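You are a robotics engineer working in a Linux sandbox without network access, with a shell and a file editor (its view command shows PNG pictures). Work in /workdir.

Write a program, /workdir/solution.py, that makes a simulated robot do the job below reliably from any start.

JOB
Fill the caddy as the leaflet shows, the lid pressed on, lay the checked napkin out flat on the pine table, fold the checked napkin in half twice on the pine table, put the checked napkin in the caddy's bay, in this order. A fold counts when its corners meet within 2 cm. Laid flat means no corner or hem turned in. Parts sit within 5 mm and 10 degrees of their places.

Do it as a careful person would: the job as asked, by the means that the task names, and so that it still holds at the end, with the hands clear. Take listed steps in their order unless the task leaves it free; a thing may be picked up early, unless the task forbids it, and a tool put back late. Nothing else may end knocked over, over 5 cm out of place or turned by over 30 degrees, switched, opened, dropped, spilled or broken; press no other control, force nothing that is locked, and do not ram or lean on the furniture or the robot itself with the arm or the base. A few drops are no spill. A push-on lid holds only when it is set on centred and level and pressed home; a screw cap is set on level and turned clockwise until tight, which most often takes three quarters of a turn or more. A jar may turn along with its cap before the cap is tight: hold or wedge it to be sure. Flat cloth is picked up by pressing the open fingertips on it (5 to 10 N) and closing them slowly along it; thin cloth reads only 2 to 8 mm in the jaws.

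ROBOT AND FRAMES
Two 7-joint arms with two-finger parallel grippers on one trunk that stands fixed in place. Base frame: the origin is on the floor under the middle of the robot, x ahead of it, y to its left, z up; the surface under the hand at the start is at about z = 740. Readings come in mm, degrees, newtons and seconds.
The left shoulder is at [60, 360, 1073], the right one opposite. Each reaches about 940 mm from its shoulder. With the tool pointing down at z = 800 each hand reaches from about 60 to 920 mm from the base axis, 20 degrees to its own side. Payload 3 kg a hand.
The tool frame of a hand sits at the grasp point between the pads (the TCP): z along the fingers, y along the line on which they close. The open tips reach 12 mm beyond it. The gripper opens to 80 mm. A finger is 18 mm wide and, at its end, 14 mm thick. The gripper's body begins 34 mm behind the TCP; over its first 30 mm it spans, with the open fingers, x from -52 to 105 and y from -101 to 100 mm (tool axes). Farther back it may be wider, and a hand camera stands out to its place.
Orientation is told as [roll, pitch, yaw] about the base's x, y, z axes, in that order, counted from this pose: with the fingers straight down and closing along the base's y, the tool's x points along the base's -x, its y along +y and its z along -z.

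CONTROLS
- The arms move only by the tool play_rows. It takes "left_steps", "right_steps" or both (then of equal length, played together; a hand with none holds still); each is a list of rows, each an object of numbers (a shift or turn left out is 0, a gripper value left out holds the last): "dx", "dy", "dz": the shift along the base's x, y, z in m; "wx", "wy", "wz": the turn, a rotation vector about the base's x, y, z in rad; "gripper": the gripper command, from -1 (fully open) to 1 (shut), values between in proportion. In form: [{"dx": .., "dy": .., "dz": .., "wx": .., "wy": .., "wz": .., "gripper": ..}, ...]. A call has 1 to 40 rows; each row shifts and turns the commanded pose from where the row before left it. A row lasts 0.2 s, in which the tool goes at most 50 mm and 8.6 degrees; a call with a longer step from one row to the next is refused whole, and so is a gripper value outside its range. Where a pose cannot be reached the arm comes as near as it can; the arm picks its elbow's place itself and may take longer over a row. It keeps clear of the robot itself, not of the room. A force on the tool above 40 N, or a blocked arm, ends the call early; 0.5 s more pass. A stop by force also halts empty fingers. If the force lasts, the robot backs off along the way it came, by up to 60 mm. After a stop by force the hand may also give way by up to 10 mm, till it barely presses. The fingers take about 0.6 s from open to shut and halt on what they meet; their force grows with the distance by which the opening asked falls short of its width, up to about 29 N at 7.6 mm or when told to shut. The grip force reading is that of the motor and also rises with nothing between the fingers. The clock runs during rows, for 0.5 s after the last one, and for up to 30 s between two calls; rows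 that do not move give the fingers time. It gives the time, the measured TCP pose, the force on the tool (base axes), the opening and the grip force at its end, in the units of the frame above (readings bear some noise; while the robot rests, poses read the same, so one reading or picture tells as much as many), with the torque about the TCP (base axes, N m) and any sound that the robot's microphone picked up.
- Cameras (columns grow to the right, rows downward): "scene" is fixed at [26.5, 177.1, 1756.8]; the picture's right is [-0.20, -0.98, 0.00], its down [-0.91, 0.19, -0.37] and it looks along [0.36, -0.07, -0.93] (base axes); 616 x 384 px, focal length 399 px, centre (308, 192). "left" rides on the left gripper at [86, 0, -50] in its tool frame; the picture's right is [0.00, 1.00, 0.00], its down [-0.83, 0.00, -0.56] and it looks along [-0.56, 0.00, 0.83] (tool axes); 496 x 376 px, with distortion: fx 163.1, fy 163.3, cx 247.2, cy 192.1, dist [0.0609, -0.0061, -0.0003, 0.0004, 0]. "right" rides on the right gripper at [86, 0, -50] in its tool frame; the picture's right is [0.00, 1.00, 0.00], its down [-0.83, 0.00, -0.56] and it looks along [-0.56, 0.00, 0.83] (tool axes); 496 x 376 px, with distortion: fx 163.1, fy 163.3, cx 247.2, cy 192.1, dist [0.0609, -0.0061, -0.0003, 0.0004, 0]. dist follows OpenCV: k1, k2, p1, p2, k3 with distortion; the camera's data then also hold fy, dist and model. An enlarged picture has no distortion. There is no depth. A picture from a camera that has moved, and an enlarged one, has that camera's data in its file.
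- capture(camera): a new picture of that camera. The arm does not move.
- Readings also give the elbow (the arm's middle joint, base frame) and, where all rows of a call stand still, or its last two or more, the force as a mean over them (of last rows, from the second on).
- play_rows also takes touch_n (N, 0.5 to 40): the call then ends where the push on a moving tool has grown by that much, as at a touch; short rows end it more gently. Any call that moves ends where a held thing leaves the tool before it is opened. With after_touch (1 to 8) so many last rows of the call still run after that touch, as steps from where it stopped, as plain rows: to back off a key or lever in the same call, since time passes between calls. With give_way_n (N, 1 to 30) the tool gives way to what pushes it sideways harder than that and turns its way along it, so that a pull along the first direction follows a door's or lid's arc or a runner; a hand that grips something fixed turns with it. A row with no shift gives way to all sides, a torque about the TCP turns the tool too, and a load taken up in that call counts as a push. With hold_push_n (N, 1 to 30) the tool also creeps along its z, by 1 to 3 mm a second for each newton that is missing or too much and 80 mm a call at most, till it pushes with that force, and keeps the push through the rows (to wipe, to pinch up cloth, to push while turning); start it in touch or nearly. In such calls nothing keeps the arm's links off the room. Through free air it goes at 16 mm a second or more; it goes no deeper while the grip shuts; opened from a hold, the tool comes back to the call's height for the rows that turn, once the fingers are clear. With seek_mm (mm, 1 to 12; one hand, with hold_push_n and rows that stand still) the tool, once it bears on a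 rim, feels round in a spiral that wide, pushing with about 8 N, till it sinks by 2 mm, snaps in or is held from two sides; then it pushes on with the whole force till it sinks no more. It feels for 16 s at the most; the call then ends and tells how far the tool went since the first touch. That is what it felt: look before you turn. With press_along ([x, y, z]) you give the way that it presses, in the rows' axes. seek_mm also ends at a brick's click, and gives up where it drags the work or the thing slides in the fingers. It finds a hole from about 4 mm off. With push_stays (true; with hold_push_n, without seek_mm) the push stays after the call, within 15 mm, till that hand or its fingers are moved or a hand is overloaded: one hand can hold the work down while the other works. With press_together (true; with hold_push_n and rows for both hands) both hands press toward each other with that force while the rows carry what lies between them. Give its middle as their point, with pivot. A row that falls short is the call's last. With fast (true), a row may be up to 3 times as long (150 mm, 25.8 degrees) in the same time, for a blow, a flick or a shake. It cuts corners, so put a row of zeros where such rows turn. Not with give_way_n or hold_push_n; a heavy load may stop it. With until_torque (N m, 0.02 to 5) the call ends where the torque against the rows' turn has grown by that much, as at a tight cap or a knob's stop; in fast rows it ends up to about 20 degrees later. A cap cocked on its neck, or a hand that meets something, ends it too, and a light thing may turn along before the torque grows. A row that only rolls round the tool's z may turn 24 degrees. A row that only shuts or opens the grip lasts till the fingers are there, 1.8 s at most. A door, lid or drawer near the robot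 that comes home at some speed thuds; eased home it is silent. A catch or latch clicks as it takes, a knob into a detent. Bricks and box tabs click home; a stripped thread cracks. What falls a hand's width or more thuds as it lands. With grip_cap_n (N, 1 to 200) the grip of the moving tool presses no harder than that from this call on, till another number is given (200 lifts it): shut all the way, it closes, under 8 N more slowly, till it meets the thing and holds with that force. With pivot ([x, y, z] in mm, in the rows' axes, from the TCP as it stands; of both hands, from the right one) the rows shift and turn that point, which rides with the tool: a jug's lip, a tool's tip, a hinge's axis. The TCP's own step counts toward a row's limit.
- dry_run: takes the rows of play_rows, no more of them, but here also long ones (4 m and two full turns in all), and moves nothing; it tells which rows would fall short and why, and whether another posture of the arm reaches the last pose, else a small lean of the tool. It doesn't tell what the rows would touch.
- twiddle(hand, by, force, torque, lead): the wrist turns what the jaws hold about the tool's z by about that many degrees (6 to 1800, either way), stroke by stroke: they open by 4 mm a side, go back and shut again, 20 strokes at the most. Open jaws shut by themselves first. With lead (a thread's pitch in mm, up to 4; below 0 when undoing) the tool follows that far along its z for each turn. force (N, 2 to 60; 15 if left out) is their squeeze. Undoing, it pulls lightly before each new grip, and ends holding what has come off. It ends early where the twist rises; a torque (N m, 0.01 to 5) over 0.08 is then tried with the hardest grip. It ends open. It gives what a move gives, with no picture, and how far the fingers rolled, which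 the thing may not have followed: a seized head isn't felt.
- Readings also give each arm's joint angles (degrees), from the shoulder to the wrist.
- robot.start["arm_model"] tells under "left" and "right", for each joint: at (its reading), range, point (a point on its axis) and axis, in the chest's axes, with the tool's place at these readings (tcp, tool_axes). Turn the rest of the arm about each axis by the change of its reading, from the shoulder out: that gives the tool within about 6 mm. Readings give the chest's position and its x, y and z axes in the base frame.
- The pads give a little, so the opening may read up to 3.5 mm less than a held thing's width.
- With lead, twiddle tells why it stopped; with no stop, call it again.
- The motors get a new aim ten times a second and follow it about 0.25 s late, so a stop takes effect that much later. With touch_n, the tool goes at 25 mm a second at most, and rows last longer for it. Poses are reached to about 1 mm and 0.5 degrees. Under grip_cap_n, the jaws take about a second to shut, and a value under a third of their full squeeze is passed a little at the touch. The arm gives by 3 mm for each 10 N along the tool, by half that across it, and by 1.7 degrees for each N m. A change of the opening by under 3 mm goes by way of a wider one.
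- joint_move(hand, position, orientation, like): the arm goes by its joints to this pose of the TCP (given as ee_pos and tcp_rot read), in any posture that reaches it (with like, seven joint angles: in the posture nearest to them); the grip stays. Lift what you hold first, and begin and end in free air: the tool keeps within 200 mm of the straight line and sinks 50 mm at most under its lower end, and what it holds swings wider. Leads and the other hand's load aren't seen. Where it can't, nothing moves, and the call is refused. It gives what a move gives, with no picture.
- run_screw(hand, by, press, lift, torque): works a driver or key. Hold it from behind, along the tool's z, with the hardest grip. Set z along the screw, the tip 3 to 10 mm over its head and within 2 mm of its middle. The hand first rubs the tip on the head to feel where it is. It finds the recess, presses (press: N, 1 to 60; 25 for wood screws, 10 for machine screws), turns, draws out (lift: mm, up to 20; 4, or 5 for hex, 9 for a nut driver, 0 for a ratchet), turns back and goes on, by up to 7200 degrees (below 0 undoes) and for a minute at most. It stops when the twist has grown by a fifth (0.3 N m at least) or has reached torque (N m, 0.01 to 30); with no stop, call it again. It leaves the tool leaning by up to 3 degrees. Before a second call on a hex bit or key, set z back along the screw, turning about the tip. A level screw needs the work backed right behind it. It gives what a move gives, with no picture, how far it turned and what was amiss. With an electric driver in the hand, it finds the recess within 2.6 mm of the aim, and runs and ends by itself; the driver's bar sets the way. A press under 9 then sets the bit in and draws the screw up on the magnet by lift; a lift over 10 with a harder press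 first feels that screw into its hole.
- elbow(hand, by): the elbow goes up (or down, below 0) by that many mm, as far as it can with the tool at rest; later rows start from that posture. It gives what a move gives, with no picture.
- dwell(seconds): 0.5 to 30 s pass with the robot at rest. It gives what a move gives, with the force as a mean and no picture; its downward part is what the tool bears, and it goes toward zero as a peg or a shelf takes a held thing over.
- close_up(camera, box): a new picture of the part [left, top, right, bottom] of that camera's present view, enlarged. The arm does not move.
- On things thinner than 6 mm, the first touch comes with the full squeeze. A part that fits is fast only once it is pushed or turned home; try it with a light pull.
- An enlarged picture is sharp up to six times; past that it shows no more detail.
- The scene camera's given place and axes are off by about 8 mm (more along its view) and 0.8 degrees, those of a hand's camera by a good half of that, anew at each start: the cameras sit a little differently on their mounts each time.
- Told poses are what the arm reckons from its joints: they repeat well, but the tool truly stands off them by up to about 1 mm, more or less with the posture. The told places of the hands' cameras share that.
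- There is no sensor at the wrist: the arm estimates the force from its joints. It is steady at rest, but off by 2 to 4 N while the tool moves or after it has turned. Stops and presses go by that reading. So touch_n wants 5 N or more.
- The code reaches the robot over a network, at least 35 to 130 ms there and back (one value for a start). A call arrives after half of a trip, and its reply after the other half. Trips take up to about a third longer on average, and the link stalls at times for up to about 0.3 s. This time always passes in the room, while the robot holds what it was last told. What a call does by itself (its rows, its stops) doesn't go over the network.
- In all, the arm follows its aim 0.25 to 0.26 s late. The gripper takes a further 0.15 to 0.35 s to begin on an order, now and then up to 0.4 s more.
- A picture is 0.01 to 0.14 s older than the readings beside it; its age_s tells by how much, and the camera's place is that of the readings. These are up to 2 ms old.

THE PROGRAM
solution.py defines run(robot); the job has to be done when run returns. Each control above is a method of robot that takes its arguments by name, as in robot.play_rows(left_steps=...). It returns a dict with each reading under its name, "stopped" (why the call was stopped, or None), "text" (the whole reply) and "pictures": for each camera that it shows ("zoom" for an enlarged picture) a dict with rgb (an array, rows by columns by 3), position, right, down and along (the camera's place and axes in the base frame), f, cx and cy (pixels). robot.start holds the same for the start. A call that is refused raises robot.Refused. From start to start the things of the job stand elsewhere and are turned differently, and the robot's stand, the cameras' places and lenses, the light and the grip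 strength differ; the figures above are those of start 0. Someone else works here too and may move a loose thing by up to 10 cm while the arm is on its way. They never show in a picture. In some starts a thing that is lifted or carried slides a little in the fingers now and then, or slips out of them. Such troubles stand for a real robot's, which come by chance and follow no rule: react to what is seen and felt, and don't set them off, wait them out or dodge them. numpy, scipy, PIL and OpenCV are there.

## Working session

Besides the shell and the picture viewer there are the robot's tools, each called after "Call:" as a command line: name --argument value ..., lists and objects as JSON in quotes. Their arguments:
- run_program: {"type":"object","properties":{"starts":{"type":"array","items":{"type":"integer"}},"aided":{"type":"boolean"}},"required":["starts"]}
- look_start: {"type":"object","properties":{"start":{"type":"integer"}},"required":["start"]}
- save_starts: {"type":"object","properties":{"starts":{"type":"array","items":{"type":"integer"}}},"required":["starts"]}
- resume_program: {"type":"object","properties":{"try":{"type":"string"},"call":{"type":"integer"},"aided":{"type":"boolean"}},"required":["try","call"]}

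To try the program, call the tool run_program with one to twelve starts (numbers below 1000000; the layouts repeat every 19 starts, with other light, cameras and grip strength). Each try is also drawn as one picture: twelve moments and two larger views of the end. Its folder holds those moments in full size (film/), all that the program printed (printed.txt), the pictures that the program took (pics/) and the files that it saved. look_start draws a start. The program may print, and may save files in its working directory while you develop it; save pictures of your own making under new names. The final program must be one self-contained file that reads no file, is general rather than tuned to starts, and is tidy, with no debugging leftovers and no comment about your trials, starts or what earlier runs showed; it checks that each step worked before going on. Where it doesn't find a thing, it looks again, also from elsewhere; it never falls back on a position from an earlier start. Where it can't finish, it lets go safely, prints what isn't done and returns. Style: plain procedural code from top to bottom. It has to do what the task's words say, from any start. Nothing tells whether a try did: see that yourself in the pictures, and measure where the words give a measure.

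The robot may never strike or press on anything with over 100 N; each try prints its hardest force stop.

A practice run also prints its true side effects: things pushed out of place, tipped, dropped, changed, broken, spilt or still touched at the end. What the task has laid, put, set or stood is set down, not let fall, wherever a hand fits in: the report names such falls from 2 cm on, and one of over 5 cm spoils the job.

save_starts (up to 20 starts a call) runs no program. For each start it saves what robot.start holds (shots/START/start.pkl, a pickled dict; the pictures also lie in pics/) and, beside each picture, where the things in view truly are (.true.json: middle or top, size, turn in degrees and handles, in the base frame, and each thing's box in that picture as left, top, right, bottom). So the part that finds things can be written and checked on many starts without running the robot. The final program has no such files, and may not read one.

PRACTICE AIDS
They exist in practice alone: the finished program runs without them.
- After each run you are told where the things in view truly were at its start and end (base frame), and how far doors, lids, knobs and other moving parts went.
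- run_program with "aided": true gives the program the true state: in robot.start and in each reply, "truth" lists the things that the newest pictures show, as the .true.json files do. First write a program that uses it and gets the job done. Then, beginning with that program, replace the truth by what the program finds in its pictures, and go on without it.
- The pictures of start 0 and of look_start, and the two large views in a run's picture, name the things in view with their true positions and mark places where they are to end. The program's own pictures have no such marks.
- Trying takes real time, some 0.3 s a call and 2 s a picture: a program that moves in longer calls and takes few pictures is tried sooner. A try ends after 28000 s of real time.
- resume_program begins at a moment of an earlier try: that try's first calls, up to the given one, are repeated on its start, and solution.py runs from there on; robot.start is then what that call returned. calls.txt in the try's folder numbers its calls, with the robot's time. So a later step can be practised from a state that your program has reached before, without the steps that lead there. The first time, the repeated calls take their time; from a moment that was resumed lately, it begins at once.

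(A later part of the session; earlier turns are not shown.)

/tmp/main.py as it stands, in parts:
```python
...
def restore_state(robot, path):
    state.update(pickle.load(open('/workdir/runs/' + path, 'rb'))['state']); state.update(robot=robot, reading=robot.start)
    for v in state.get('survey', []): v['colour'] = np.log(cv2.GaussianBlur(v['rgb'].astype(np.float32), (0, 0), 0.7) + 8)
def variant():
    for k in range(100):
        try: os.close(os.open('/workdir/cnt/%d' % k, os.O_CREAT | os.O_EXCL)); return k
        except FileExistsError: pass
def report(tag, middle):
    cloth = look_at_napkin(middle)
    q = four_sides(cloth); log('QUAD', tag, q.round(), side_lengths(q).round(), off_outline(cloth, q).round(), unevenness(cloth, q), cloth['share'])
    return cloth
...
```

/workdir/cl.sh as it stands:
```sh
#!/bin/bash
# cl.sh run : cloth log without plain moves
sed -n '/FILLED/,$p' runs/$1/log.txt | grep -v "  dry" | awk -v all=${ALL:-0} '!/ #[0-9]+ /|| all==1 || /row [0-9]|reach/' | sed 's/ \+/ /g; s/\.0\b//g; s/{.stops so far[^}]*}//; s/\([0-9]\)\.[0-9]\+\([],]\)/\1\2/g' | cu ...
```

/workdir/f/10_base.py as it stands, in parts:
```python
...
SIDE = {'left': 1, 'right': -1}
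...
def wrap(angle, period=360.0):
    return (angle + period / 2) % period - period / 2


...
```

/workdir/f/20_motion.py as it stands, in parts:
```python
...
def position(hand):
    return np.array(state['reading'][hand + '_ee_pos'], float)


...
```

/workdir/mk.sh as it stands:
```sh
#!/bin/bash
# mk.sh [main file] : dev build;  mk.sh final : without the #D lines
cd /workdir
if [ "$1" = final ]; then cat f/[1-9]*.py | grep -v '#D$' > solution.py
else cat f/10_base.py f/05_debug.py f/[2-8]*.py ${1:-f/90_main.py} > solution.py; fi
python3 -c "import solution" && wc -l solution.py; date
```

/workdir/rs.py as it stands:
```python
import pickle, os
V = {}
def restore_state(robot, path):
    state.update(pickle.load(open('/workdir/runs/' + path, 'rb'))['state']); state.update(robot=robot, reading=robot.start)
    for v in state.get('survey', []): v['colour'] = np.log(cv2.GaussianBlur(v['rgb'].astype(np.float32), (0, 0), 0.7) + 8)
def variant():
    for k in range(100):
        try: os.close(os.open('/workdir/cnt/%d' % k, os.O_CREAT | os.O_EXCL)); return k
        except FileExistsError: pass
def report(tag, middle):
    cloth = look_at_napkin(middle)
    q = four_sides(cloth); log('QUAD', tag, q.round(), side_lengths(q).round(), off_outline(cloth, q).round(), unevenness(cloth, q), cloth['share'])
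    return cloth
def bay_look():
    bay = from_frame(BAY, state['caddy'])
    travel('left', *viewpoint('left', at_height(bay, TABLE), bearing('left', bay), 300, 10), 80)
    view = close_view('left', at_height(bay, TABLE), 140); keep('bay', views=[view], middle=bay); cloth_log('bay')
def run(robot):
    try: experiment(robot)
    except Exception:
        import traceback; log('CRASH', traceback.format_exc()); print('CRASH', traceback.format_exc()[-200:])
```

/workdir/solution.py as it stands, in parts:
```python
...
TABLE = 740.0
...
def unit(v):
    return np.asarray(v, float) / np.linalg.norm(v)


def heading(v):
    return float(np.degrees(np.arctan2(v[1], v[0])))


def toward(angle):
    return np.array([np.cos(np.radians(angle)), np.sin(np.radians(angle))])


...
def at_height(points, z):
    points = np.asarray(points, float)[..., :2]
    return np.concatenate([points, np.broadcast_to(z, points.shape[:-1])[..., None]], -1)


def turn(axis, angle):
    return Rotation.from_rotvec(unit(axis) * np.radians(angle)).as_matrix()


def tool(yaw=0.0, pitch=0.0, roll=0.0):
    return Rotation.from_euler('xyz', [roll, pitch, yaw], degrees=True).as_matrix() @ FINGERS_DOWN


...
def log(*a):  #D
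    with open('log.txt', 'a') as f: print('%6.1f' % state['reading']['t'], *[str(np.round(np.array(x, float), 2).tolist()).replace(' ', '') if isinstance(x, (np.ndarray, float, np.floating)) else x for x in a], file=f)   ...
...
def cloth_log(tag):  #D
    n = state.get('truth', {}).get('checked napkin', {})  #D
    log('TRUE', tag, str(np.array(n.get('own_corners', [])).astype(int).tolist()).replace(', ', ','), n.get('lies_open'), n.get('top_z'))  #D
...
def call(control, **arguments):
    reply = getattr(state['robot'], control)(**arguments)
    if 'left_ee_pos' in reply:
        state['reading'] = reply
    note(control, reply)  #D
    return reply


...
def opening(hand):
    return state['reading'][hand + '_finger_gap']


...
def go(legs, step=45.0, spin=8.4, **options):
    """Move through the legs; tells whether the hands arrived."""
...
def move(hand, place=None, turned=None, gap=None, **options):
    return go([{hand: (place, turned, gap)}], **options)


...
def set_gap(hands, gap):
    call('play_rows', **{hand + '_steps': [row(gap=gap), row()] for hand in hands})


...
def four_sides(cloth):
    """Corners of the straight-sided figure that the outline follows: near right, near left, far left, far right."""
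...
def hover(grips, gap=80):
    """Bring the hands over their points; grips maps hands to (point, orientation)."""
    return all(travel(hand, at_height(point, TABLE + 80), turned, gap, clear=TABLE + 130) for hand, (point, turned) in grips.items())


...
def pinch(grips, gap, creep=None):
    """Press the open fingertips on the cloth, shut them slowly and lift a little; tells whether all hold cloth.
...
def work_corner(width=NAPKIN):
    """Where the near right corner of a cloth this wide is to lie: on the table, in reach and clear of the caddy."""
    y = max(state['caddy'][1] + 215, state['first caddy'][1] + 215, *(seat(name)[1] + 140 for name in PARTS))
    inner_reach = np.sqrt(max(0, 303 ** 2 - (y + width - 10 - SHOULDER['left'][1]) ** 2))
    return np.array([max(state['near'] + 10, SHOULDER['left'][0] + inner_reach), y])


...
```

```bash
cd /workdir; for r in 022 023 024 025; do echo == $r; ./cl.sh ${r}_start58 | grep -v "still\|elbow"; done; cat looks.py
```

```text
== 022
 125.5 FILLED 0 'toe': 2, 'bite2': 26, 'creep': 1, 'depth': 750
 126.5 TRUE look [[667,405,748],[681,87,741],[672,91,756],[662,407,746]] 0.49 756
 126.5 QUAD fold1 [[524,75],[506,404],[669,408],[680,91]] [330,163,318,157] [5,1,2,2] 5.19 0.5
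 145.5 #66 L[628,307,753][0,0,-134] F[1,-0,5] g79.6 j13,36,-6 R[455,129,753][0,0,45] F[1,1,3] g80 j52,42,-1 row 2 (left hand): force passed its limit at 40 N (the readings are from after the
 155.8 True
 156.8 #73 R[356,151,867][0,0,0] F[-0,2,-0] g80 j71,24,-12 {'right hand out of reach, approached as far as the arm can': 'row 2 (row 2: the arm would meet the other arm; short by 33 mm and 0
 157.6 #74 {'right hand out of reach, approached as far as the arm can': 'row 1 (row 1: the arm would meet the other arm; short by 43 mm and 0 degrees)', 'stops so far': '1, the hardest at 4
 157.6 joint move right [400,-540,1050]
 167.7 TRUE look [[641,74,748],[323,77,741],[327,86,756],[643,78,747]] 0.5 756
 167.7 QUAD turned [[325,78],[317,235],[648,233],[643,72]] [157,330,161,317] [2,3,3,5] 5.24 0.5
 181.4 #86 L[328,220,753][1,-0,-90] F[-2,-0,7] g30.8 j24,18,11 R[335,94,754][-2,0,89] F[-0,1,0] g30 j33,35,21 row 2 (left hand): force passed its limit at 40 N (the readings are from after t
 184.1 #88 L[332,220,753][1,-0,-90] F[-1,0,2] g22.6 j24,18,11 R[341,94,754][-2,0,89] F[1,-1,1] g20.6 j33,35,21 row 2 (left hand): force passed its limit at 40 N (the readings are from after 
 185.6 #89 R[342,94,754][-2,0,89] F[0,0,0] g22.8 j33,35,20 row 2 (left hand): force passed its limit at 40 N (the readings are from after the stop) 
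 187.1 #90 row 2 (left hand): force passed its limit at 40 N (the readings are from after the stop) 
 188.5 #91 L[337,220,753][2,-0,-90] F[-1,-0,3] g12.8 j24,18,10 R[346,95,754][-3,-0,89] F[-0,0,3] g13.2 j33,35,20 row 2 (left hand): force passed its limit at 40 N (the readings are from afte
 190.1 #92 L[337,220,753][2,-0,-90] F[-1,-1,5] g14.6 j23,18,11 R[345,95,754][-2,0,89] F[0,-0,0] g15.2 j33,35,20 row 2 (left hand): force passed its limit at 40 N (the readings are from after
 193.9 #94 L[341,219,754][2,-0,-90] F[-1,-0,3] g7 j24,18,10 R[350,95,754][-2,0,89] F[-0,0,1] g8 j33,35,20 row 2 (left hand): the held thing left the tool 
 201.8 pinch [0, 1]
 204.9 False
 211.7 not whole [489,153]
 213.1 TRUE look [[641,74,748],[341,70,741],[344,74,754],[643,78,746]] 0.48 762
 213.1 QUAD fold2 [[342,72],[326,233],[648,236],[643,74]] [162,322,162,301] [0,13,3,1] 12.77 0.49
== 023
 125.5 FILLED 1 'toe': 4, 'bite2': 26, 'creep': 1, 'depth': 750
 126.5 TRUE look [[667,405,748],[681,87,741],[672,91,756],[662,407,746]] 0.49 756
 126.5 QUAD fold1 [[524,75],[506,404],[669,408],[680,91]] [330,163,318,157] [5,1,2,2] 5.18 0.5
 146.2 #66 L[630,295,753][0,0,-138] F[-0,1,4] g79.6 j13,36,-5 R[442,132,753][0,-0,41] F[1,0,4] g80 j54,42,-2 row 4 (left hand): force passed its limit at 40 N (the readings are from after th
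 156.1 True
 157.1 #73 R[355,152,866][0,0,-0] F[-1,2,-0] g80 j72,24,-12 {'right hand out of reach, approached as far as the arm can': 'row 2 (row 2: the arm would meet the other arm; short by 33 mm and 
 157.9 #74 {'right hand out of reach, approached as far as the arm can': 'row 1 (row 1: the arm would meet the other arm; short by 44 mm and 0 degrees)', 'stops so far': '1, the hardest at 4
 157.9 joint move right [400,-540,1050]
 168 TRUE look [[640,71,748],[320,79,741],[323,88,756],[642,75,746]] 0.49 756
 168 QUAD turned [[322,80],[318,237],[648,229],[641,68]] [156,330,161,320] [2,3,1,2] 3.5 0.5
 181.8 #86 L[329,221,754][3,0,-91] F[-1,-1,6] g30 j41,19,-18 R[329,95,753][-3,0,88] F[1,-0,0] g30 j32,35,23 row 2 (left hand): force passed its limit at 40 N (the readings are from after the
 184.1 #88 L[333,220,753][3,0,-91] F[-0,-0,1] g22.8 j41,19,-18 R[333,95,754][-3,0,88] F[1,-0,1] g20.4 j31,35,23 row 2 (left hand): force passed its limit at 40 N (the readings are from after
 186.9 #90 L[337,219,753][3,0,-90] F[-0,0,1] g12 j38,19,-16 R[336,96,754][-3,-0,88] F[0,-0,1] g17.6 j31,36,23 row 2 (left hand): force passed its limit at 40 N (the readings are from after t
 189.5 #92 L[340,219,753][3,-0,-91] F[-1,-2,2] g8.2 j36,19,-15 R[340,98,754][-3,0,88] F[0,-0,0] g11.2 j31,36,23 row 2 (left hand): force passed its limit at 40 N (the readings are from after
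 191 #93 L[341,219,753][3,-0,-91] F[-0,0,7] g7 j36,19,-15 R[339,98,754][-3,0,88] F[-0,0,0] g7.4 j31,36,23 row 2 (left hand): force passed its limit at 40 N (the readings are from after the s
 193.1 #95 L[343,219,753][3,-0,-91] F[-0,-0,1] g7 j36,19,-15 R[342,99,754][-3,0,88] F[-0,1,1] g7.4 j31,36,23 row 1 (left hand): force passed its limit at 40 N (the readings are from after th
 194.7 #96 L[343,218,755][3,-0,-91] F[-0,-0,2] g2.4 j36,18,-15 R[342,99,754][-3,0,88] F[-0,1,0] g1.6 j31,36,23 row 2 (left hand): force passed its limit at 40 N (the readings are from after 
 195.8 #97 row 2 (left hand): force passed its limit at 40 N (the readings are from after the stop) 
 196.8 pinch [2, 1]
 199.1 TRUE held [[638,72,747],[403,186,741],[453,81,855],[638,74,747]] 0.34 870
 199.1 2.4 1.4
 205.4 True
 212.8 TRUE look [[639,71,745],[504,189,755],[649,79,741],[639,73,745]] 0.26 770
 212.8 QUAD fold2 [[490,71],[498,238],[670,227],[652,71]] [168,172,157,162] [1,2,21,1] 21.06 0.26
== 024
 125.5 FILLED 2 'toe': 2, 'bite2': 40, 'creep': 1, 'depth': 750
 126.5 TRUE look [[667,405,748],[681,87,741],[672,91,756],[662,407,746]] 0.49 756
 126.5 QUAD fold1 [[524,75],[506,404],[669,408],[680,91]] [330,163,318,157] [5,1,2,2] 5.19 0.5
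 147.1 #66 L[631,284,753][0,0,-143] F[1,1,4] g79.6 j13,36,-5 R[432,134,753][0,-0,37] F[1,0,3] g80 j56,41,-3 row 5 (left hand): force passed its limit at 41 N (the readings are from after the
 156.2 True
 157.2 #73 R[356,152,867][0,0,0] F[-0,2,-0] g80 j72,24,-13 {'right hand out of reach, approached as far as the arm can': 'row 2 (row 2: the arm would meet the other arm; short by 33 mm and 0
 158.1 #74 {'right hand out of reach, approached as far as the arm can': 'row 1 (row 1: the arm would meet the other arm; short by 44 mm and 0 degrees)', 'stops so far': '1, the hardest at 4
 158.1 joint move right [400,-540,1050]
 167.9 TRUE look [[638,72,748],[321,78,741],[325,87,756],[640,76,746]] 0.5 756
 167.9 QUAD turned [[324,80],[317,237],[647,231],[639,70]] [157,330,161,315] [2,4,3,2] 3.82 0.5
 180.4 #86 L[335,220,753][1,0,-91] F[-0,3,3] g44.6 j29,17,0 R[339,94,753][-1,0,88] F[-0,0,2] g44 j32,35,22 row 2 (left hand): force passed its limit at 40 N (the readings are from after the 
 182.8 #88 L[340,220,753][1,0,-91] F[1,-0,2] g36.8 j28,17,0 R[343,94,753][-1,0,88] F[-0,0,1] g37.2 j32,35,22 row 2 (left hand): force passed its limit at 40 N (the readings are from after th
 196.2 pinch [2, 2]
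 198.4 TRUE held [[635,69,748],[457,73,835],[454,94,862],[637,73,746]] 0.32 865
 198.4 2.4 2.8
 208.6 True
 215.7 TRUE look [[636,68,746],[617,68,758],[646,87,742],[639,72,745]] 0.25 761
 215.7 QUAD fold2 [[483,66],[487,236],[650,226],[647,68]] [170,163,159,164] [2,1,5,7] 7.3 0.26
== 025
 125.5 FILLED 3 'toe': 4, 'bite2': 36, 'creep': 0, 'depth': 749.5
 126.5 TRUE look [[667,405,748],[681,87,741],[672,91,756],[662,407,746]] 0.49 756
 126.5 QUAD fold1 [[524,75],[506,404],[669,408],[680,91]] [330,163,318,157] [5,1,2,2] 5.18 0.5
 146.4 #66 L[630,293,753][0,0,-139] F[1,2,5] g79.6 j13,36,-5 R[440,132,753][0,-0,39] F[0,0,4] g80 j55,41,-3 row 4 (left hand): force passed its limit at 40 N (the readings are from after the
 156.3 True
 157.3 #73 R[356,151,865][0,0,-0] F[0,2,-0] g80 j72,24,-12 {'right hand out of reach, approached as far as the arm can': 'row 2 (row 2: the arm would meet the other arm; short by 33 mm and 0
 158.2 #74 {'right hand out of reach, approached as far as the arm can': 'row 1 (row 1: the arm would meet the other arm; short by 45 mm and 0 degrees)', 'stops so far': '1, the hardest at 4
 158.2 joint move right [400,-540,1050]
 168.2 TRUE look [[638,72,748],[319,80,741],[323,89,755],[640,76,746]] 0.5 755
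 168.2 QUAD turned [[322,81],[316,238],[646,231],[640,70]] [157,330,161,318] [2,3,3,4] 4.31 0.5
 183 #87 L[331,222,754][2,0,-90] F[0,-0,1] g32 j37,18,-14 R[331,96,753][-2,0,89] F[2,0,0] g31.4 j31,35,23 row 2 (left hand): force passed its limit at 40 N (the readings are from after the s
 185.5 #89 L[333,221,753][2,-0,-90] F[-1,0,5] g22.6 j36,18,-13 R[332,96,753][-2,0,89] F[-0,0,1] g24 j32,35,23 row 2 (left hand): force passed its limit at 40 N (the readings are from after t
 188.7 #91 L[335,221,753][2,-0,-90] F[-0,1,1] g14.2 j35,18,-13 R[335,96,754][-2,0,89] F[0,1,0] g14.4 j31,36,23 row 2 (left hand): force passed its limit at 40 N (the readings are from after 
 190.3 #92 L[335,221,754][3,-0,-90] F[-0,0,2] g16.4 j35,18,-12 R[335,97,753][-3,0,89] F[0,0,1] g18.4 j32,35,22 row 2 (left hand): force passed its limit at 40 N (the readings are from after 
 191.7 #93 L[337,220,754][3,-0,-90] F[0,-0,4] g15.6 j34,18,-12 row 2 (left hand): force passed its limit at 40 N (the readings are from after the stop) 
 193.2 #94 L[338,220,753][3,-1,-90] F[-1,0,1] g7.6 j33,18,-11 R[337,99,753][-3,-0,89] F[-0,0,4] g11.4 j32,36,22 row 2 (left hand): force passed its limit at 40 N (the readings are from after
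 194.7 #95 R[337,99,754][-3,0,89] F[-1,1,0] g8.4 j32,36,22 row 2 (left hand): force passed its limit at 40 N (the readings are from after the stop) 
 196.7 #97 L[339,219,753][3,-1,-90] F[-1,0,7] g2.4 j33,18,-11 R[337,99,753][-3,0,89] F[0,0,1] g2.8 j33,36,22 row 2 (left hand): force passed its limit at 40 N (the readings are from after th
 198.1 #98 row 2 (left hand): force passed its limit at 40 N (the readings are from after the stop) 
 199.2 #99 row 2 (left hand): force passed its limit at 40 N (the readings are from after the stop) 
 200.2 pinch [2, 2]
 202.4 TRUE held [[626,64,747],[456,74,838],[453,96,862],[624,65,747]] 0.32 867
 202.4 2.4 2.8
 208.6 True
 215.7 TRUE look [[626,64,747],[624,71,759],[651,90,741],[625,64,748]] 0.26 760
 215.7 QUAD fold2 [[481,65],[485,234],[657,224],[652,64]] [168,172,160,171] [2,3,3,14] 14.44 0.27
import sys; sys.path.insert(0,'/workdir')
from t17 import *
# looks.py cols size half run[:slice]...   maps of the kept looks
cols,S,half=map(int,sys.argv[1:4]); ims=[]
for a in sys.argv[4:]:
  pre,_,sl=a.partition('@')
  for run in runs(pre):
    fs=sorted(kept(run,'look')+kept(run,'bay'),key=lambda f:int(os.path.basename(f)[1:].split('_')[0]))
    for i,f in list(enumerate(fs))[eval('np.s_[%s]'%(sl or ':'))]:
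        d=restore(f,state); v=d['views'][0]; bay='bay' in f
        cl=cmap(v,d['middle'],half,in_bay=bay)
        if cl is None: im=cv2.resize(v['rgb'],(S,S))
        else: im=show(cl,[] if bay else [c for c in outline_corners(cl) if c['score']>.5],S=S)
        cv2.putText(im,'%d/%d'%(num(run),i),(3,18),0,.6,(255,255,0),2); ims.append(im)
grid_save(ims,cols)
```

```bash
cd /workdir && python3 looks.py 4 400 130 024@1: 025@2: 023@2: && ls runs/024_start58 runs/024_start58/pics runs/024_start58/film
```

```text
runs/024_start58:
calls.txt
film
film.png
k12_look.pkl
k13_look.pkl
k14_look.pkl
log.txt
pics
printed.txt
solution.py

runs/024_start58/film:
00_125s.png
01_135s.png
02_142s.png
03_150s.png
04_158s.png
05_168s.png
06_168s.png
07_178s.png
08_189s.png
09_201s.png
10_213s.png
11_216s.png

runs/024_start58/pics:
093_zoom.json
093_zoom.png
095_zoom.json
095_zoom.png
096_zoom.json
096_zoom.png
100_zoom.json
100_zoom.png
101_zoom.json
101_zoom.png
124_zoom.json
124_zoom.png
125_zoom.json
125_zoom.png
128_zoom.json
128_zoom.png
129_zoom.json
129_zoom.png
145_zoom.json
145_zoom.png
146_zoom.json
146_zoom.png
154_zoom.json
154_zoom.png
155_zoom.json
155_zoom.png
```

View /workdir/v/a.png

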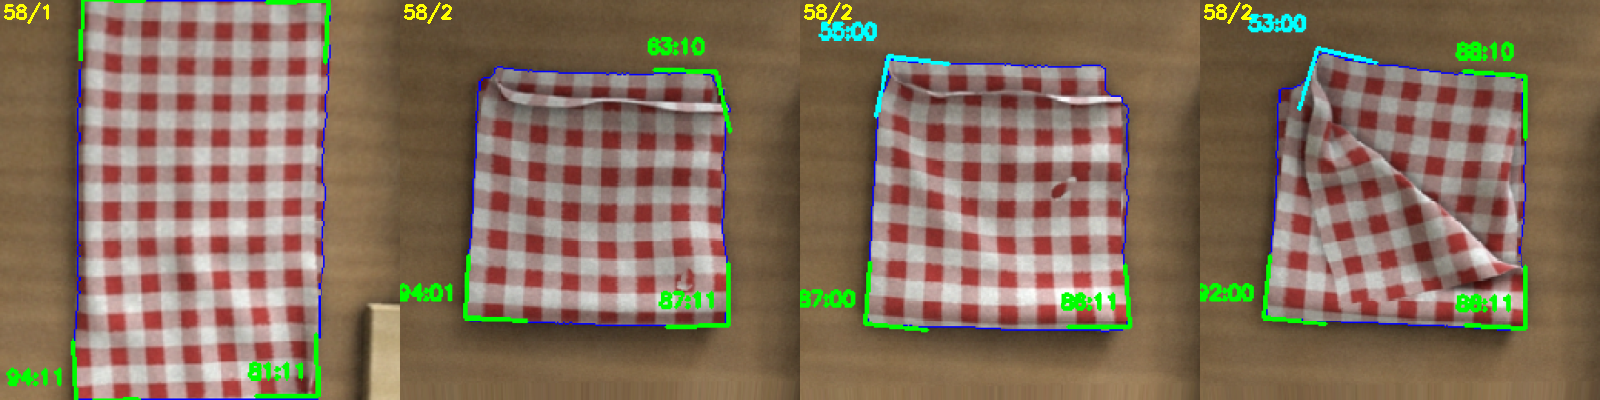

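```bash
cd /workdir && for r in 021 022 023 024 025; do stat -c '%y %n' runs/${r}_start58/solution.py runs/${r}_start58/k12_look.pkl runs/${r}_start58/film.png; done; ls -la --time-style=full-iso cnt; for r in runs/020*; do echo $r $(tail -1 $r/log.txt | cut -c1-8) $(stat -c '%y' $r/log.txt); done
```

```text
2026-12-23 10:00:30.715047716 +0000 runs/021_start58/solution.py
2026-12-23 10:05:17.406321134 +0000 runs/021_start58/k12_look.pkl
1970-01-01 00:00:00.000000000 +0000 runs/021_start58/film.png
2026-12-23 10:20:06.931338181 +0000 runs/022_start58/solution.py
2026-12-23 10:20:12.218707633 +0000 runs/022_start58/k12_look.pkl
1970-01-01 00:00:00.000000000 +0000 runs/022_start58/film.png
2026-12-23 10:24:49.012296651 +0000 runs/023_start58/solution.py
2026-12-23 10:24:53.516441333 +0000 runs/023_start58/k12_look.pkl
1970-01-01 00:00:00.000000000 +0000 runs/023_start58/film.png
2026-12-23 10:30:21.582014683 +0000 runs/024_start58/solution.py
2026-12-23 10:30:26.921785482 +0000 runs/024_start58/k12_look.pkl
1970-01-01 00:00:00.000000000 +0000 runs/024_start58/film.png
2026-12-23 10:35:36.722409580 +0000 runs/025_start58/solution.py
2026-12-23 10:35:42.475931184 +0000 runs/025_start58/k12_look.pkl
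1970-01-01 00:00:00.000000000 +0000 runs/025_start58/film.png
total 8
drwxr-xr-x  2 agent agent 4096 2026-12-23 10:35:38.902409672 +0000 .
drwxr-xr-x 10 agent agent 4096 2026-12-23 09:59:25.528232251 +0000 ..
-rwxr-xr-x  1 agent agent    0 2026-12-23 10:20:08.942370448 +0000 0
-rwxr-xr-x  1 agent agent    0 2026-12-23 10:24:50.650382330 +0000 1
-rwxr-xr-x  1 agent agent    0 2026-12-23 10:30:23.362396363 +0000 2
-rwxr-xr-x  1 agent agent    0 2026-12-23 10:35:38.902409672 +0000 3
runs/020_start57 136.9 Q 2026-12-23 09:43:41.374278180 +0000
runs/020_start58 193.7 Q 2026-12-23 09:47:03.054286686 +0000
runs/020_start59 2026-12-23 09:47:01.260397710 +0000
runs/020_start60 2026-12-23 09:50:58.499291646 +0000
runs/020_start61 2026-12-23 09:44:36.606996515 +0000
runs/020_start63 225.2 Q 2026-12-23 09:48:32.794290471 +0000
runs/020_start66 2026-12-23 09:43:53.996433058 +0000
runs/020_start68 301.5 Q 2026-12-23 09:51:32.774298062 +0000
runs/020_start69 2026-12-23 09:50:29.764038343 +0000
runs/020_start70 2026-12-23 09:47:50.982288708 +0000
runs/020_start71 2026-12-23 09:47:28.215892990 +0000
runs/020_start72 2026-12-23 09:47:27.129808793 +0000
```

```bash
cd /workdir && python3 -c "
from PIL import Image
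ims=[Image.open('runs/024_start58/pics/%s_zoom.png'%n) for n in ('145','146','155')]
print([i.size for i in ims])
W=sum(i.size[0] for i in ims); H=max(i.size[1] for i in ims)
o=Image.new('RGB',(W,H)); x=0
for i in ims: o.paste(i,(x,0)); x+=i.size[0]
o.thumbnail((1500,600)); o.save('v/a.png')"
```

```text
[(496, 375), (496, 375), (496, 375)]
```

View /workdir/v/a.png

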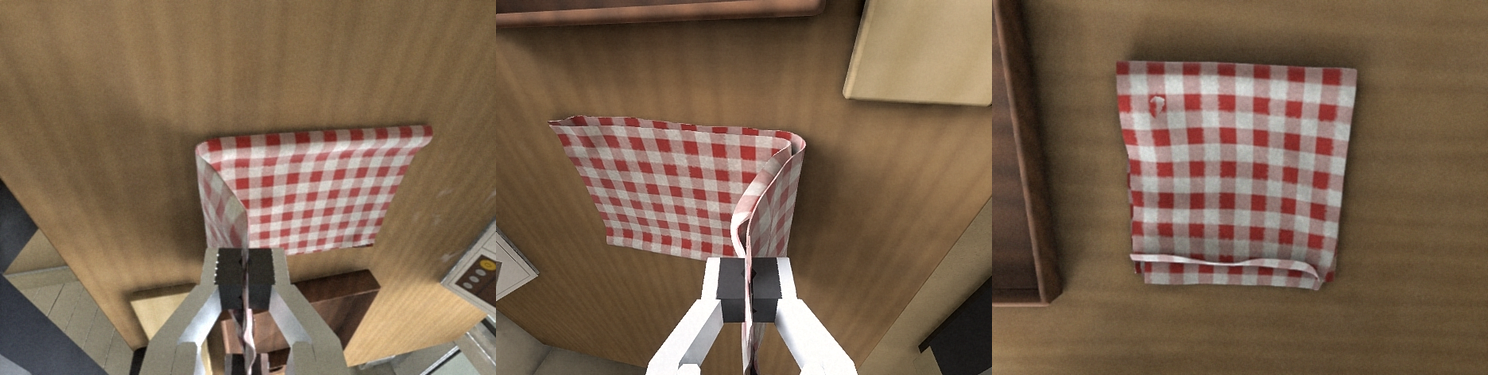

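```bash
cd /workdir && cat > x6.py <<'E'
def fold_middle(cloth, gap, toe=0):
    strip = four_sides(cloth)
    middle = strip.mean(0); along = unit(strip[1] + strip[2] - strip[0] - strip[3])
    turned = tool(heading(along) - 90)
    grips = {'left': (middle, turned)}
    hover(grips); pinch(grips, gap)
    move('left', at_height(middle, TABLE + 90), step=20); call('close_up', camera='left', box=[60, 60, 436, 345]); cloth_log('held'); log(opening('left'))
    move('left', at_height(middle + 20 * along, TABLE + 175), step=20); call('close_up', camera='left', box=[60, 60, 436, 345]); cloth_log('held'); log(opening('left'))
    def leg(a, z, tilt): return {'left': (at_height(middle + a * along, TABLE + z), turn(at_height(toward(heading(along) - 90), 0), tilt) @ turned)}
    go([leg(20, 160, 0), leg(-20, 125, 10), leg(-75, 65, 15), leg(-115, 30, 15)], step=20)
    set_gap(['left'], 20)
    go([leg(-165, 28, 15), leg(-170, 110, 0)], step=15)

def experiment(robot):
    global PRESS_HEIGHT
    restore_state(robot, '020_start58/k11_look.pkl')
    k = variant()
    gap, depth = [(80, 750), (80, 747.5), (50, 749)][k]
    log('FILLED', k, gap, depth); work = work_corner()
    cloth = report('fold1', work + [240, 160])
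    PRESS_HEIGHT = depth
    fold_middle(cloth, gap); cloth = report('fold2', work + [280, 110])
E
rm -f cnt/*; cat rs.py x6.py > /tmp/main.py; ./mk.sh /tmp/main.py; python3 -c "
from solution import *
print(turn(at_height(toward(0),0),15)@tool(0)[:,2])"
```

```text
1496 solution.py
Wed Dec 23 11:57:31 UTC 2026
[ 0.          0.25881905 -0.96592583]
```

Call:
resume_program --try "020_start58" --call 75 --aided true

```text
start 58: the program ran to its end; ended at 166 s after 28 calls; force stops 0; side effects: caddy chili on the floor; picture: runs/026_start58/film.png
truly, at the start (base frame, mm): supper caddy middle [545.0, -141.0, 755.0], turned -90.0 degrees; chili shaker middle [321.0, 58.0, 772.0], turned 103.0 degrees; salt shaker middle [382.0, -105.0, 784.0], turned 91.0 degrees; pepper shaker middle [314.0, -112.0, 772.0], turned -141.0 degrees; butter pot middle [313.0, -287.0, 766.0], turned 72.0 degrees; butter pot lid middle [403.0, -339.0, 753.0], turned -16.0 degrees; checked napkin middle [534.0, 210.0, 755.0], its own corners [[571.0, 241.0, 741.0], [617.0, 161.0, 756.0], [542.0, 89.0, 741.0], [450.0, 322.0, 741.0]], 33% lying open; pine table top [695.0, 150.0, 740.0], turned 90.0 degrees; caddy's bay top [545.0, -105.0, 746.0], turned 90.0 degrees; shaker board middle [369.0, -111.0, 746.0], turned -92.0 degrees
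truly, at the end (base frame, mm): supper caddy middle [545.0, -141.0, 755.0], turned -90.0 degrees; chili shaker middle [296.0, 73.0, 32.0], turned -170.0 degrees; salt shaker middle [383.0, -106.0, 784.0], turned 91.0 degrees; pepper shaker middle [314.0, -112.0, 772.0], turned -141.0 degrees; butter pot middle [313.0, -287.0, 766.0], turned 71.0 degrees; butter pot lid middle [403.0, -339.0, 753.0], turned -16.0 degrees; checked napkin middle [598.0, 179.0, 745.0], its own corners [[666.0, 264.0, 758.0], [668.0, 261.0, 750.0], [671.0, 249.0, 740.0], [667.0, 258.0, 759.0]], 25% lying open; pine table top [695.0, 150.0, 740.0], turned 90.0 degrees; caddy's bay top [545.0, -105.0, 746.0], turned 90.0 degrees; caddy leaflet middle [917.0, 128.0, 873.0], turned -91.0 degrees
```

```bash
cd /workdir; ALL=1 W=150 ./cl.sh 026_start58; cat > pp.py <<'E'
import sys,glob
from PIL import Image
# pp.py run slice : the program's pictures in a row
fs=sorted(glob.glob('runs/%s*/pics/*.png'%sys.argv[1]))
fs=[f for s in sys.argv[2:] for f in (fs[eval('np.s_[%s]'%s,{'np':__import__('numpy')})] if ':' in s else [fs[int(s)]])]
cols=min(len(fs),4); rows=-(-len(fs)//cols); w,h=400,303
o=Image.new('RGB',(cols*w,rows*h))
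for k,f in enumerate(fs): o.paste(Image.open(f).resize((w,h)),(k%cols*w,k//cols*h))
o.save('v/a.png'); print([f.split('/')[-1] for f in fs])
E
python3 pp.py 026 -4:
```

```text
 125.5 FILLED 0 80 750
 126.5 #53 L[637,234,1038][0,15,-0] F[-3,-3,0] g79.6 j42,21,-35 R[398,-540,1050][0,0,-10] F[0,2,-0] g80 j-6,-29,-21 
 126.5 TRUE look [[667,405,748],[681,87,741],[672,91,756],[662,407,746]] 0.49 756
 126.5 QUAD fold1 [[524,75],[506,404],[669,408],[680,91]] [330,163,318,157] [5,1,2,2] 5.19 0.5
 129 #56 L[594,244,821][-0,-0,2] F[-4,-3,1] g79.6 j42,27,-28 
 131.2 #57 L[595,243,762][-0,-0,2] F[-3,-2,0] g79.6 j37,35,-22 
 132.8 #58 L[596,244,753][0,-0,2] F[-5,-2,11] g79.6 j36,37,-21 
 134.7 #59 L[596,244,753][0,-0,2] F[-4,-1,10] g72.8 j36,37,-21 
 137 #60 L[596,244,753][0,-0,2] F[-5,-3,10] g65 j36,37,-21 
 138.7 #61 L[596,244,753][0,-0,2] F[-3,-4,8] g58 j36,37,-21 
 140.7 #62 L[596,244,753][0,-0,2] F[-3,-2,8] g50.2 j36,37,-21 
 142.6 #63 L[596,244,753][0,-0,2] F[-2,-3,9] g43.4 j36,37,-21 
 144.8 #64 L[596,244,753][0,-0,2] F[-2,-2,11] g35.8 j36,37,-21 
 146.6 #65 L[596,244,753][-0,-0,2] F[-4,-2,10] g29.2 j36,37,-21 
 147.9 #66 L[596,244,753][-0,-0,2] F[-5,-3,10] g19.6 j36,37,-21 
 149.1 #67 L[596,244,753][-0,-0,2] F[-2,-3,10] g15.2 j36,36,-21 
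 151.1 #68 L[597,244,753][-0,-0,2] F[-4,-3,8] g7 j36,37,-20 
 152.6 #69 
 153.6 #70 L[595,245,765][-0,-0,2] F[-2,-3,1] g6.4 j36,35,-21 
 153.6 pinch [6]
 155 #71 L[594,243,830][0,0,2] F[-3,-3,-1] g6.4 j43,26,-29 
 155 TRUE held [[670,331,747],[680,159,741],[669,162,755],[668,323,746]] 0.28 844
 155 6.4
 156.8 #73 L[594,265,915][0,0,2] F[-1,-2,0] g6.4 j46,14,-36 
 156.8 TRUE held [[644,287,761],[653,281,759],[655,262,767],[647,292,775]] 0.07 929
 156.8 6.4
 159.9 #75 L[600,129,769][14,0,2] F[-3,-0,1] g6.2 j54,43,-29 
 161.1 #76 L[600,129,769][14,0,2] F[-2,-0,0] g20.4 j54,42,-29 
 163.8 #77 L[601,74,850][0,-0,2] F[-4,-2,-0] g20.4 j52,31,-24 
 165.6 #78 L[677,184,1038][-0,15,-0] F[-3,-4,2] g80 j37,30,-29 
 165.6 TRUE look [[666,264,758],[668,261,750],[671,249,740],[667,258,759]] 0.25 759
 165.6 QUAD fold2 [[520,90],[509,258],[674,264],[684,98]] [168,165,166,164] [2,1,4,8] 7.69 0.27
['116_zoom.png', '118_zoom.png', '124_zoom.png', '125_zoom.png']
```

View /workdir/v/a.png

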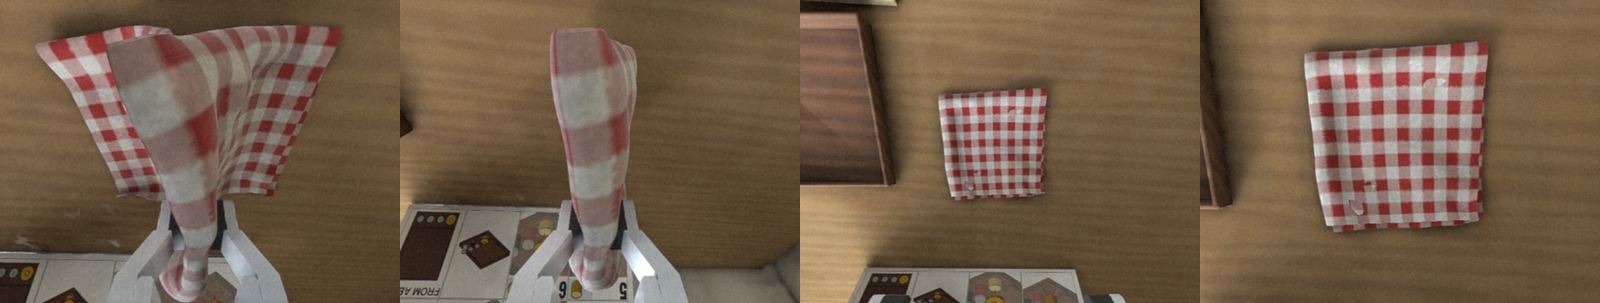

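```bash
cd /workdir && ./cl.sh 020_start58 | grep -v "row [0-9]" | head -40; sed -n 30,62p runs/020_start58/calls.txt | cut -c1-100; ls runs/020_start58/*.pkl; grep -h "TRUE look" runs/020*/log.txt | awk '$5>0.9' | cut -c1-120
```

```text
 28 FILLED 1 {'rounds': 6, 'unpinch': 1, 'deep': 14, 'toe': 0, 'bite2': 26}
 28 work [362,73] [330,73]
 32.2 TRUE look [[571,241,741],[617,161,756],[542,89,741],[450,322,741]] 0.33 790
 32.2 corners 448,324>-69:94/10 542,90>106:92/00 624,158>155:52/10 575,298>-85:47/00 640,219>158:42/00
 32.2 QUAD flat [[379,177],[441,307],[669,265],[549,88]] [144,232,214,192] [28,0,39,7] 39.28 0.34
 32.2 pair 1 False [448,324] [542,90]
 36.8 still left [1,1,1]
 36.8 hover left [-0,-0] 0.94
 41.4 still right [2,2,2]
 41.4 hover right [-0,-2] 0.94
 57.4 pinch [1, 2]
 64.4 half 151.85 True
 85.4 TRUE look [[666,405,749],[676,86,741],[367,72,743],[357,388,755]] 0.95 755
 85.4 corners 677,85>134:93/01 671,411>-131:94/11 350,393>-44:78/10 370,68>44:76/10
 85.4 QUAD flat [[371,66],[352,393],[671,410],[675,91]] [328,319,319,305] [3,1,3,2] 3.69 0.99
 85.4 FLAT
 95.1 still left [2,3,7]
 95.1 still right [2,3,4]
 108 pinch [1, 2]
 123.5 elbow left [66,36,-69,96,33,87,-10] [215, 196, 1308]
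 125.1 elbow left [42,21,-36,97,14,81,2] [223, 276, 1344]
 125.1 TRUE look [[667,405,748],[681,87,741],[672,91,756],[662,407,746]] 0.49 756
 125.1 QUAD fold1 [[524,75],[507,404],[669,408],[680,90]] [330,163,318,157] [5,1,2,2] 4.92 0.5
 133.5 still left [2,2,3]
 133.5 still right [1,2,4]
 149.4 pinch [2, 2]
 159.8 TRUE look [[673,408,749],[688,88,741],[680,91,756],[664,413,744]] 0.49 756
 159.8 QUAD turned [[531,79],[519,404],[677,417],[689,91]] [326,158,326,159] [6,1,3,1] 5.6 0.5
 168 still left [1,1,2]
 168 still right [2,2,3]
 182.4 pinch [2, 2]
 193.7 TRUE look [[690,406,750],[697,89,741],[687,91,756],[677,414,743]] 0.48 756
 193.7 QUAD turned [[535,82],[535,407],[694,418],[697,91]] [325,159,327,163] [8,2,6,1] 7.74 0.51
30 41.6 s close_up
31 43.1 s play_rows
32 44.6 s play_rows
33 46.6 s play_rows
34 48.6 s play_rows
35 50.5 s play_rows
36 52.9 s play_rows
37 54.9 s play_rows
38 56.4 s play_rows
39 57.4 s play_rows
40 60.6 s play_rows
41 64.4 s play_rows
42 70.1 s play_rows
43 71.1 s play_rows
44 72.9 s play_rows
45 74.2 s play_rows
46 75.4 s play_rows
47 76.6 s play_rows
48 78.5 s play_rows
49 82.5 s play_rows
50 85.4 s play_rows
51 85.5 s close_up
52 85.9 s close_up
53 86.3 s close_up
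54 86.5 s close_up
55 86.7 s close_up
56 87.0 s close_up
57 91.1 s play_rows
58 95.1 s play_rows
59 95.2 s close_up
60 95.4 s close_up
61 97.7 s play_rows
62 99.3 s play_rows
runs/020_start58/k01_cal.pkl
runs/020_start58/k02_cal.pkl
runs/020_start58/k03_look.pkl
runs/020_start58/k04_corner.pkl
runs/020_start58/k05_corner.pkl
runs/020_start58/k06_corner.pkl
runs/020_start58/k07_corner.pkl
runs/020_start58/k08_corner.pkl
runs/020_start58/k09_corner.pkl
runs/020_start58/k10_corner.pkl
runs/020_start58/k11_look.pkl
runs/020_start58/k12_corner.pkl
runs/020_start58/k13_corner.pkl
runs/020_start58/k14_corner.pkl
runs/020_start58/k15_corner.pkl
runs/020_start58/k16_look.pkl
runs/020_start58/k17_look.pkl
runs/020_start58/k18_look.pkl
  80.7 TRUE look [[645,517,741],[654,195,741],[336,189,755],[334,494,754]] 0.95 755.0
 114.7 TRUE look [[645,517,741],[654,195,741],[335,188,753],[330,495,752]] 0.95 753.0
 136.9 TRUE look [[645,517,741],[654,195,741],[335,188,753],[330,495,752]] 0.95 753.0
  85.4 TRUE look [[666,405,749],[676,86,741],[367,72,743],[357,388,755]] 0.95 755.0
 150.9 TRUE look [[379,443,759],[377,128,741],[693,137,751],[684,456,741]] 0.96 759.0
  74.6 TRUE look [[681,450,741],[700,130,741],[405,106,760],[366,427,741]] 0.94 766.0
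  85.2 TRUE look [[694,426,741],[682,106,741],[405,106,758],[372,429,741]] 0.92 765.0
 120.0 TRUE look [[693,425,741],[682,112,741],[405,107,757],[375,431,741]] 0.92 765.0
 138.5 TRUE look [[693,425,741],[682,112,741],[405,107,757],[375,431,741]] 0.92 765.0
 157.4 TRUE look [[693,425,741],[682,112,741],[405,107,757],[375,431,741]] 0.92 765.0
 118.9 TRUE look [[370,385,741],[374,68,749],[693,61,749],[696,381,741]] 0.98 751.0
 172.2 TRUE look [[366,398,753],[372,76,744],[694,97,741],[679,413,741]] 0.96 753.0
 223.9 TRUE look [[669,394,741],[666,71,741],[372,68,741],[369,392,742]] 0.94 749.0
 260.1 TRUE look [[662,401,741],[664,75,741],[370,70,741],[365,390,747]] 0.95 749.0
 301.5 TRUE look [[651,407,741],[662,82,741],[374,72,741],[358,389,748]] 0.93 750.0
 104.1 TRUE look [[618,528,741],[587,213,741],[294,233,741],[305,542,748]] 0.92 756.0
 146.5 TRUE look [[619,530,741],[584,217,741],[294,233,741],[305,542,747]] 0.91 756.0
 181.9 TRUE look [[619,527,741],[583,213,741],[291,233,741],[305,542,747]] 0.93 755.0
 216.9 TRUE look [[622,523,741],[580,214,741],[288,232,741],[305,544,745]] 0.93 753.0
```

```bash
cd /workdir && cat > x6.py <<'E'
def fold_middle(cloth, first, offsets, ahead, gap=80):
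    square = four_sides(cloth) if first else np.roll(four_sides(cloth), 1, 0)
    middle = square.mean(0); along = unit(square[2] + square[3] - square[0] - square[1])
    across = toward(heading(along) + 90)
    grips = {hand: (middle + offset * across, tool(heading(along) - 90 * SIDE[hand])) for hand, offset in offsets.items()}
    hover(grips); pinch(grips, gap)
    def leg(a, z, tilt): return {hand: (at_height(point + (a + ahead) * along, TABLE + z), turn(at_height(-across, 0), tilt) @ turned) for hand, (point, turned) in grips.items()}
    go([leg(-ahead, 90, 0)], step=20); call('close_up', camera='left', box=[60, 60, 436, 345]); cloth_log('held'); log([opening(h) for h in grips])
    go([leg(0, 175, 0)], step=20); call('close_up', camera='left', box=[60, 60, 436, 345]); cloth_log('held'); log([opening(h) for h in grips])
    go([leg(0, 160, 0), leg(-40, 125, 10), leg(-95, 65, 15), leg(-135, 30 - 4 * first, 15)], step=20)
    set_gap(grips, 20)
    go([leg(-185, 28 - 6 * first, 15), leg(-190, 110, 0)], step=15)

def smooth(tip, inward, low):
    turned = tool(wrap(inward + 90, 180) - 90)
    hover({'left': (tip + 45 * toward(inward), turned)}, 0)
    go([{'left': (at_height(tip + 45 * toward(inward), TABLE + 12 + low + 2),)}, {'left': (at_height(tip + 6 * toward(inward), TABLE + 12 + low),)}], step=12)
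    move('left', at_height(position('left'), TABLE + 11), step=3)
    move('left', at_height(position('left'), TABLE + 80)); call('close_up', camera='left', box=[60, 60, 436, 345]); cloth_log('smooth')

def experiment(robot):
    restore_state(robot, '020_start58/k11_look.pkl')
    k = variant()
    log('FILLED', k); work = work_corner()
    cloth = report('flat', work + [160, 160])
    if k == 0:
        q = four_sides(cloth)
        for n in (1, 2): smooth(q[n], heading(q.mean(0) - q[n]), 4)
        cloth = report('flat', work + [160, 160])
    fold_middle(cloth, True, [{'left': 80, 'right': -80}, {'left': 0}][k], 60); cloth = report('fold1', work + [140, 160])
    fold_middle(cloth, False, {'left': 0}, 30); cloth = report('fold2', work + [140, 110])
E
rm -f cnt/*; cat rs.py x6.py > /tmp/main.py; ./mk.sh /tmp/main.py
```

```text
1505 solution.py
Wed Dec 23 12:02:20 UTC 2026
```

Call:
resume_program --try "020_start58" --call 56 --aided true

```text
start 58: the program ran to its end; ended at 208 s after 72 calls; force stops 1, the hardest at 40 N; side effects: none; picture: runs/027_start58/film.png
truly, at the start (base frame, mm): supper caddy middle [545.0, -141.0, 755.0], turned -90.0 degrees; chili shaker middle [321.0, 58.0, 772.0], turned 103.0 degrees; salt shaker middle [382.0, -105.0, 784.0], turned 91.0 degrees; pepper shaker middle [314.0, -112.0, 772.0], turned -141.0 degrees; butter pot middle [313.0, -287.0, 766.0], turned 72.0 degrees; butter pot lid middle [403.0, -339.0, 753.0], turned -16.0 degrees; checked napkin middle [534.0, 210.0, 755.0], its own corners [[571.0, 241.0, 741.0], [617.0, 161.0, 756.0], [542.0, 89.0, 741.0], [450.0, 322.0, 741.0]], 33% lying open; pine table top [695.0, 150.0, 740.0], turned 90.0 degrees; caddy's bay top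 [545.0, -105.0, 746.0], turned 90.0 degrees; shaker board middle [369.0, -111.0, 746.0], turned -92.0 degrees
truly, at the end (base frame, mm): supper caddy middle [545.0, -141.0, 755.0], turned -90.0 degrees; chili shaker middle [321.0, 58.0, 772.0], turned 103.0 degrees; salt shaker middle [382.0, -105.0, 784.0], turned 91.0 degrees; pepper shaker middle [314.0, -112.0, 772.0], turned -141.0 degrees; butter pot middle [313.0, -287.0, 766.0], turned 72.0 degrees; butter pot lid middle [403.0, -339.0, 753.0], turned -16.0 degrees; checked napkin middle [489.0, 167.0, 748.0], its own corners [[552.0, 257.0, 751.0], [544.0, 227.0, 743.0], [567.0, 239.0, 741.0], [514.0, 228.0, 741.0]], 24% lying open; pine table top [695.0, 150.0, 740.0], turned 90.0 degrees; caddy's bay top [545.0, -105.0, 746.0], turned 90.0 degrees; caddy leaflet middle [917.0, 128.0, 873.0], turned -91.0 degrees; shaker board middle [369.0, -111.0, 746.0], turned -92.0 degrees
```

Call:
resume_program --try "020_start58" --call 56 --aided true

```text
start 58: the program ran to its end; ended at 175 s after 55 calls; force stops 0; side effects: none; picture: runs/028_start58/film.png
truly, at the start (base frame, mm): supper caddy middle [545.0, -141.0, 755.0], turned -90.0 degrees; chili shaker middle [321.0, 58.0, 772.0], turned 103.0 degrees; salt shaker middle [382.0, -105.0, 784.0], turned 91.0 degrees; pepper shaker middle [314.0, -112.0, 772.0], turned -141.0 degrees; butter pot middle [313.0, -287.0, 766.0], turned 72.0 degrees; butter pot lid middle [403.0, -339.0, 753.0], turned -16.0 degrees; checked napkin middle [534.0, 210.0, 755.0], its own corners [[571.0, 241.0, 741.0], [617.0, 161.0, 756.0], [542.0, 89.0, 741.0], [450.0, 322.0, 741.0]], 33% lying open; pine table top [695.0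, 150.0, 740.0], turned 90.0 degrees; caddy's bay top [545.0, -105.0, 746.0], turned 90.0 degrees; shaker board middle [369.0, -111.0, 746.0], turned -92.0 degrees
truly, at the end (base frame, mm): supper caddy middle [545.0, -141.0, 755.0], turned -90.0 degrees; chili shaker middle [321.0, 58.0, 772.0], turned 103.0 degrees; salt shaker middle [382.0, -105.0, 784.0], turned 91.0 degrees; pepper shaker middle [314.0, -112.0, 772.0], turned -141.0 degrees; butter pot middle [313.0, -287.0, 766.0], turned 72.0 degrees; butter pot lid middle [403.0, -339.0, 753.0], turned -16.0 degrees; checked napkin middle [463.0, 120.0, 752.0], its own corners [[546.0, 114.0, 743.0], [550.0, 86.0, 745.0], [480.0, 141.0, 740.0], [522.0, 152.0, 755.0]], 20% lying open; pine table top [695.0, 150.0, 740.0], turned 90.0 degrees; caddy's bay top [545.0, -105.0, 746.0], turned 90.0 degrees; caddy leaflet middle [917.0, 128.0, 873.0], turned -91.0 degrees; shaker board middle [369.0, -111.0, 746.0], turned -92.0 degrees
```

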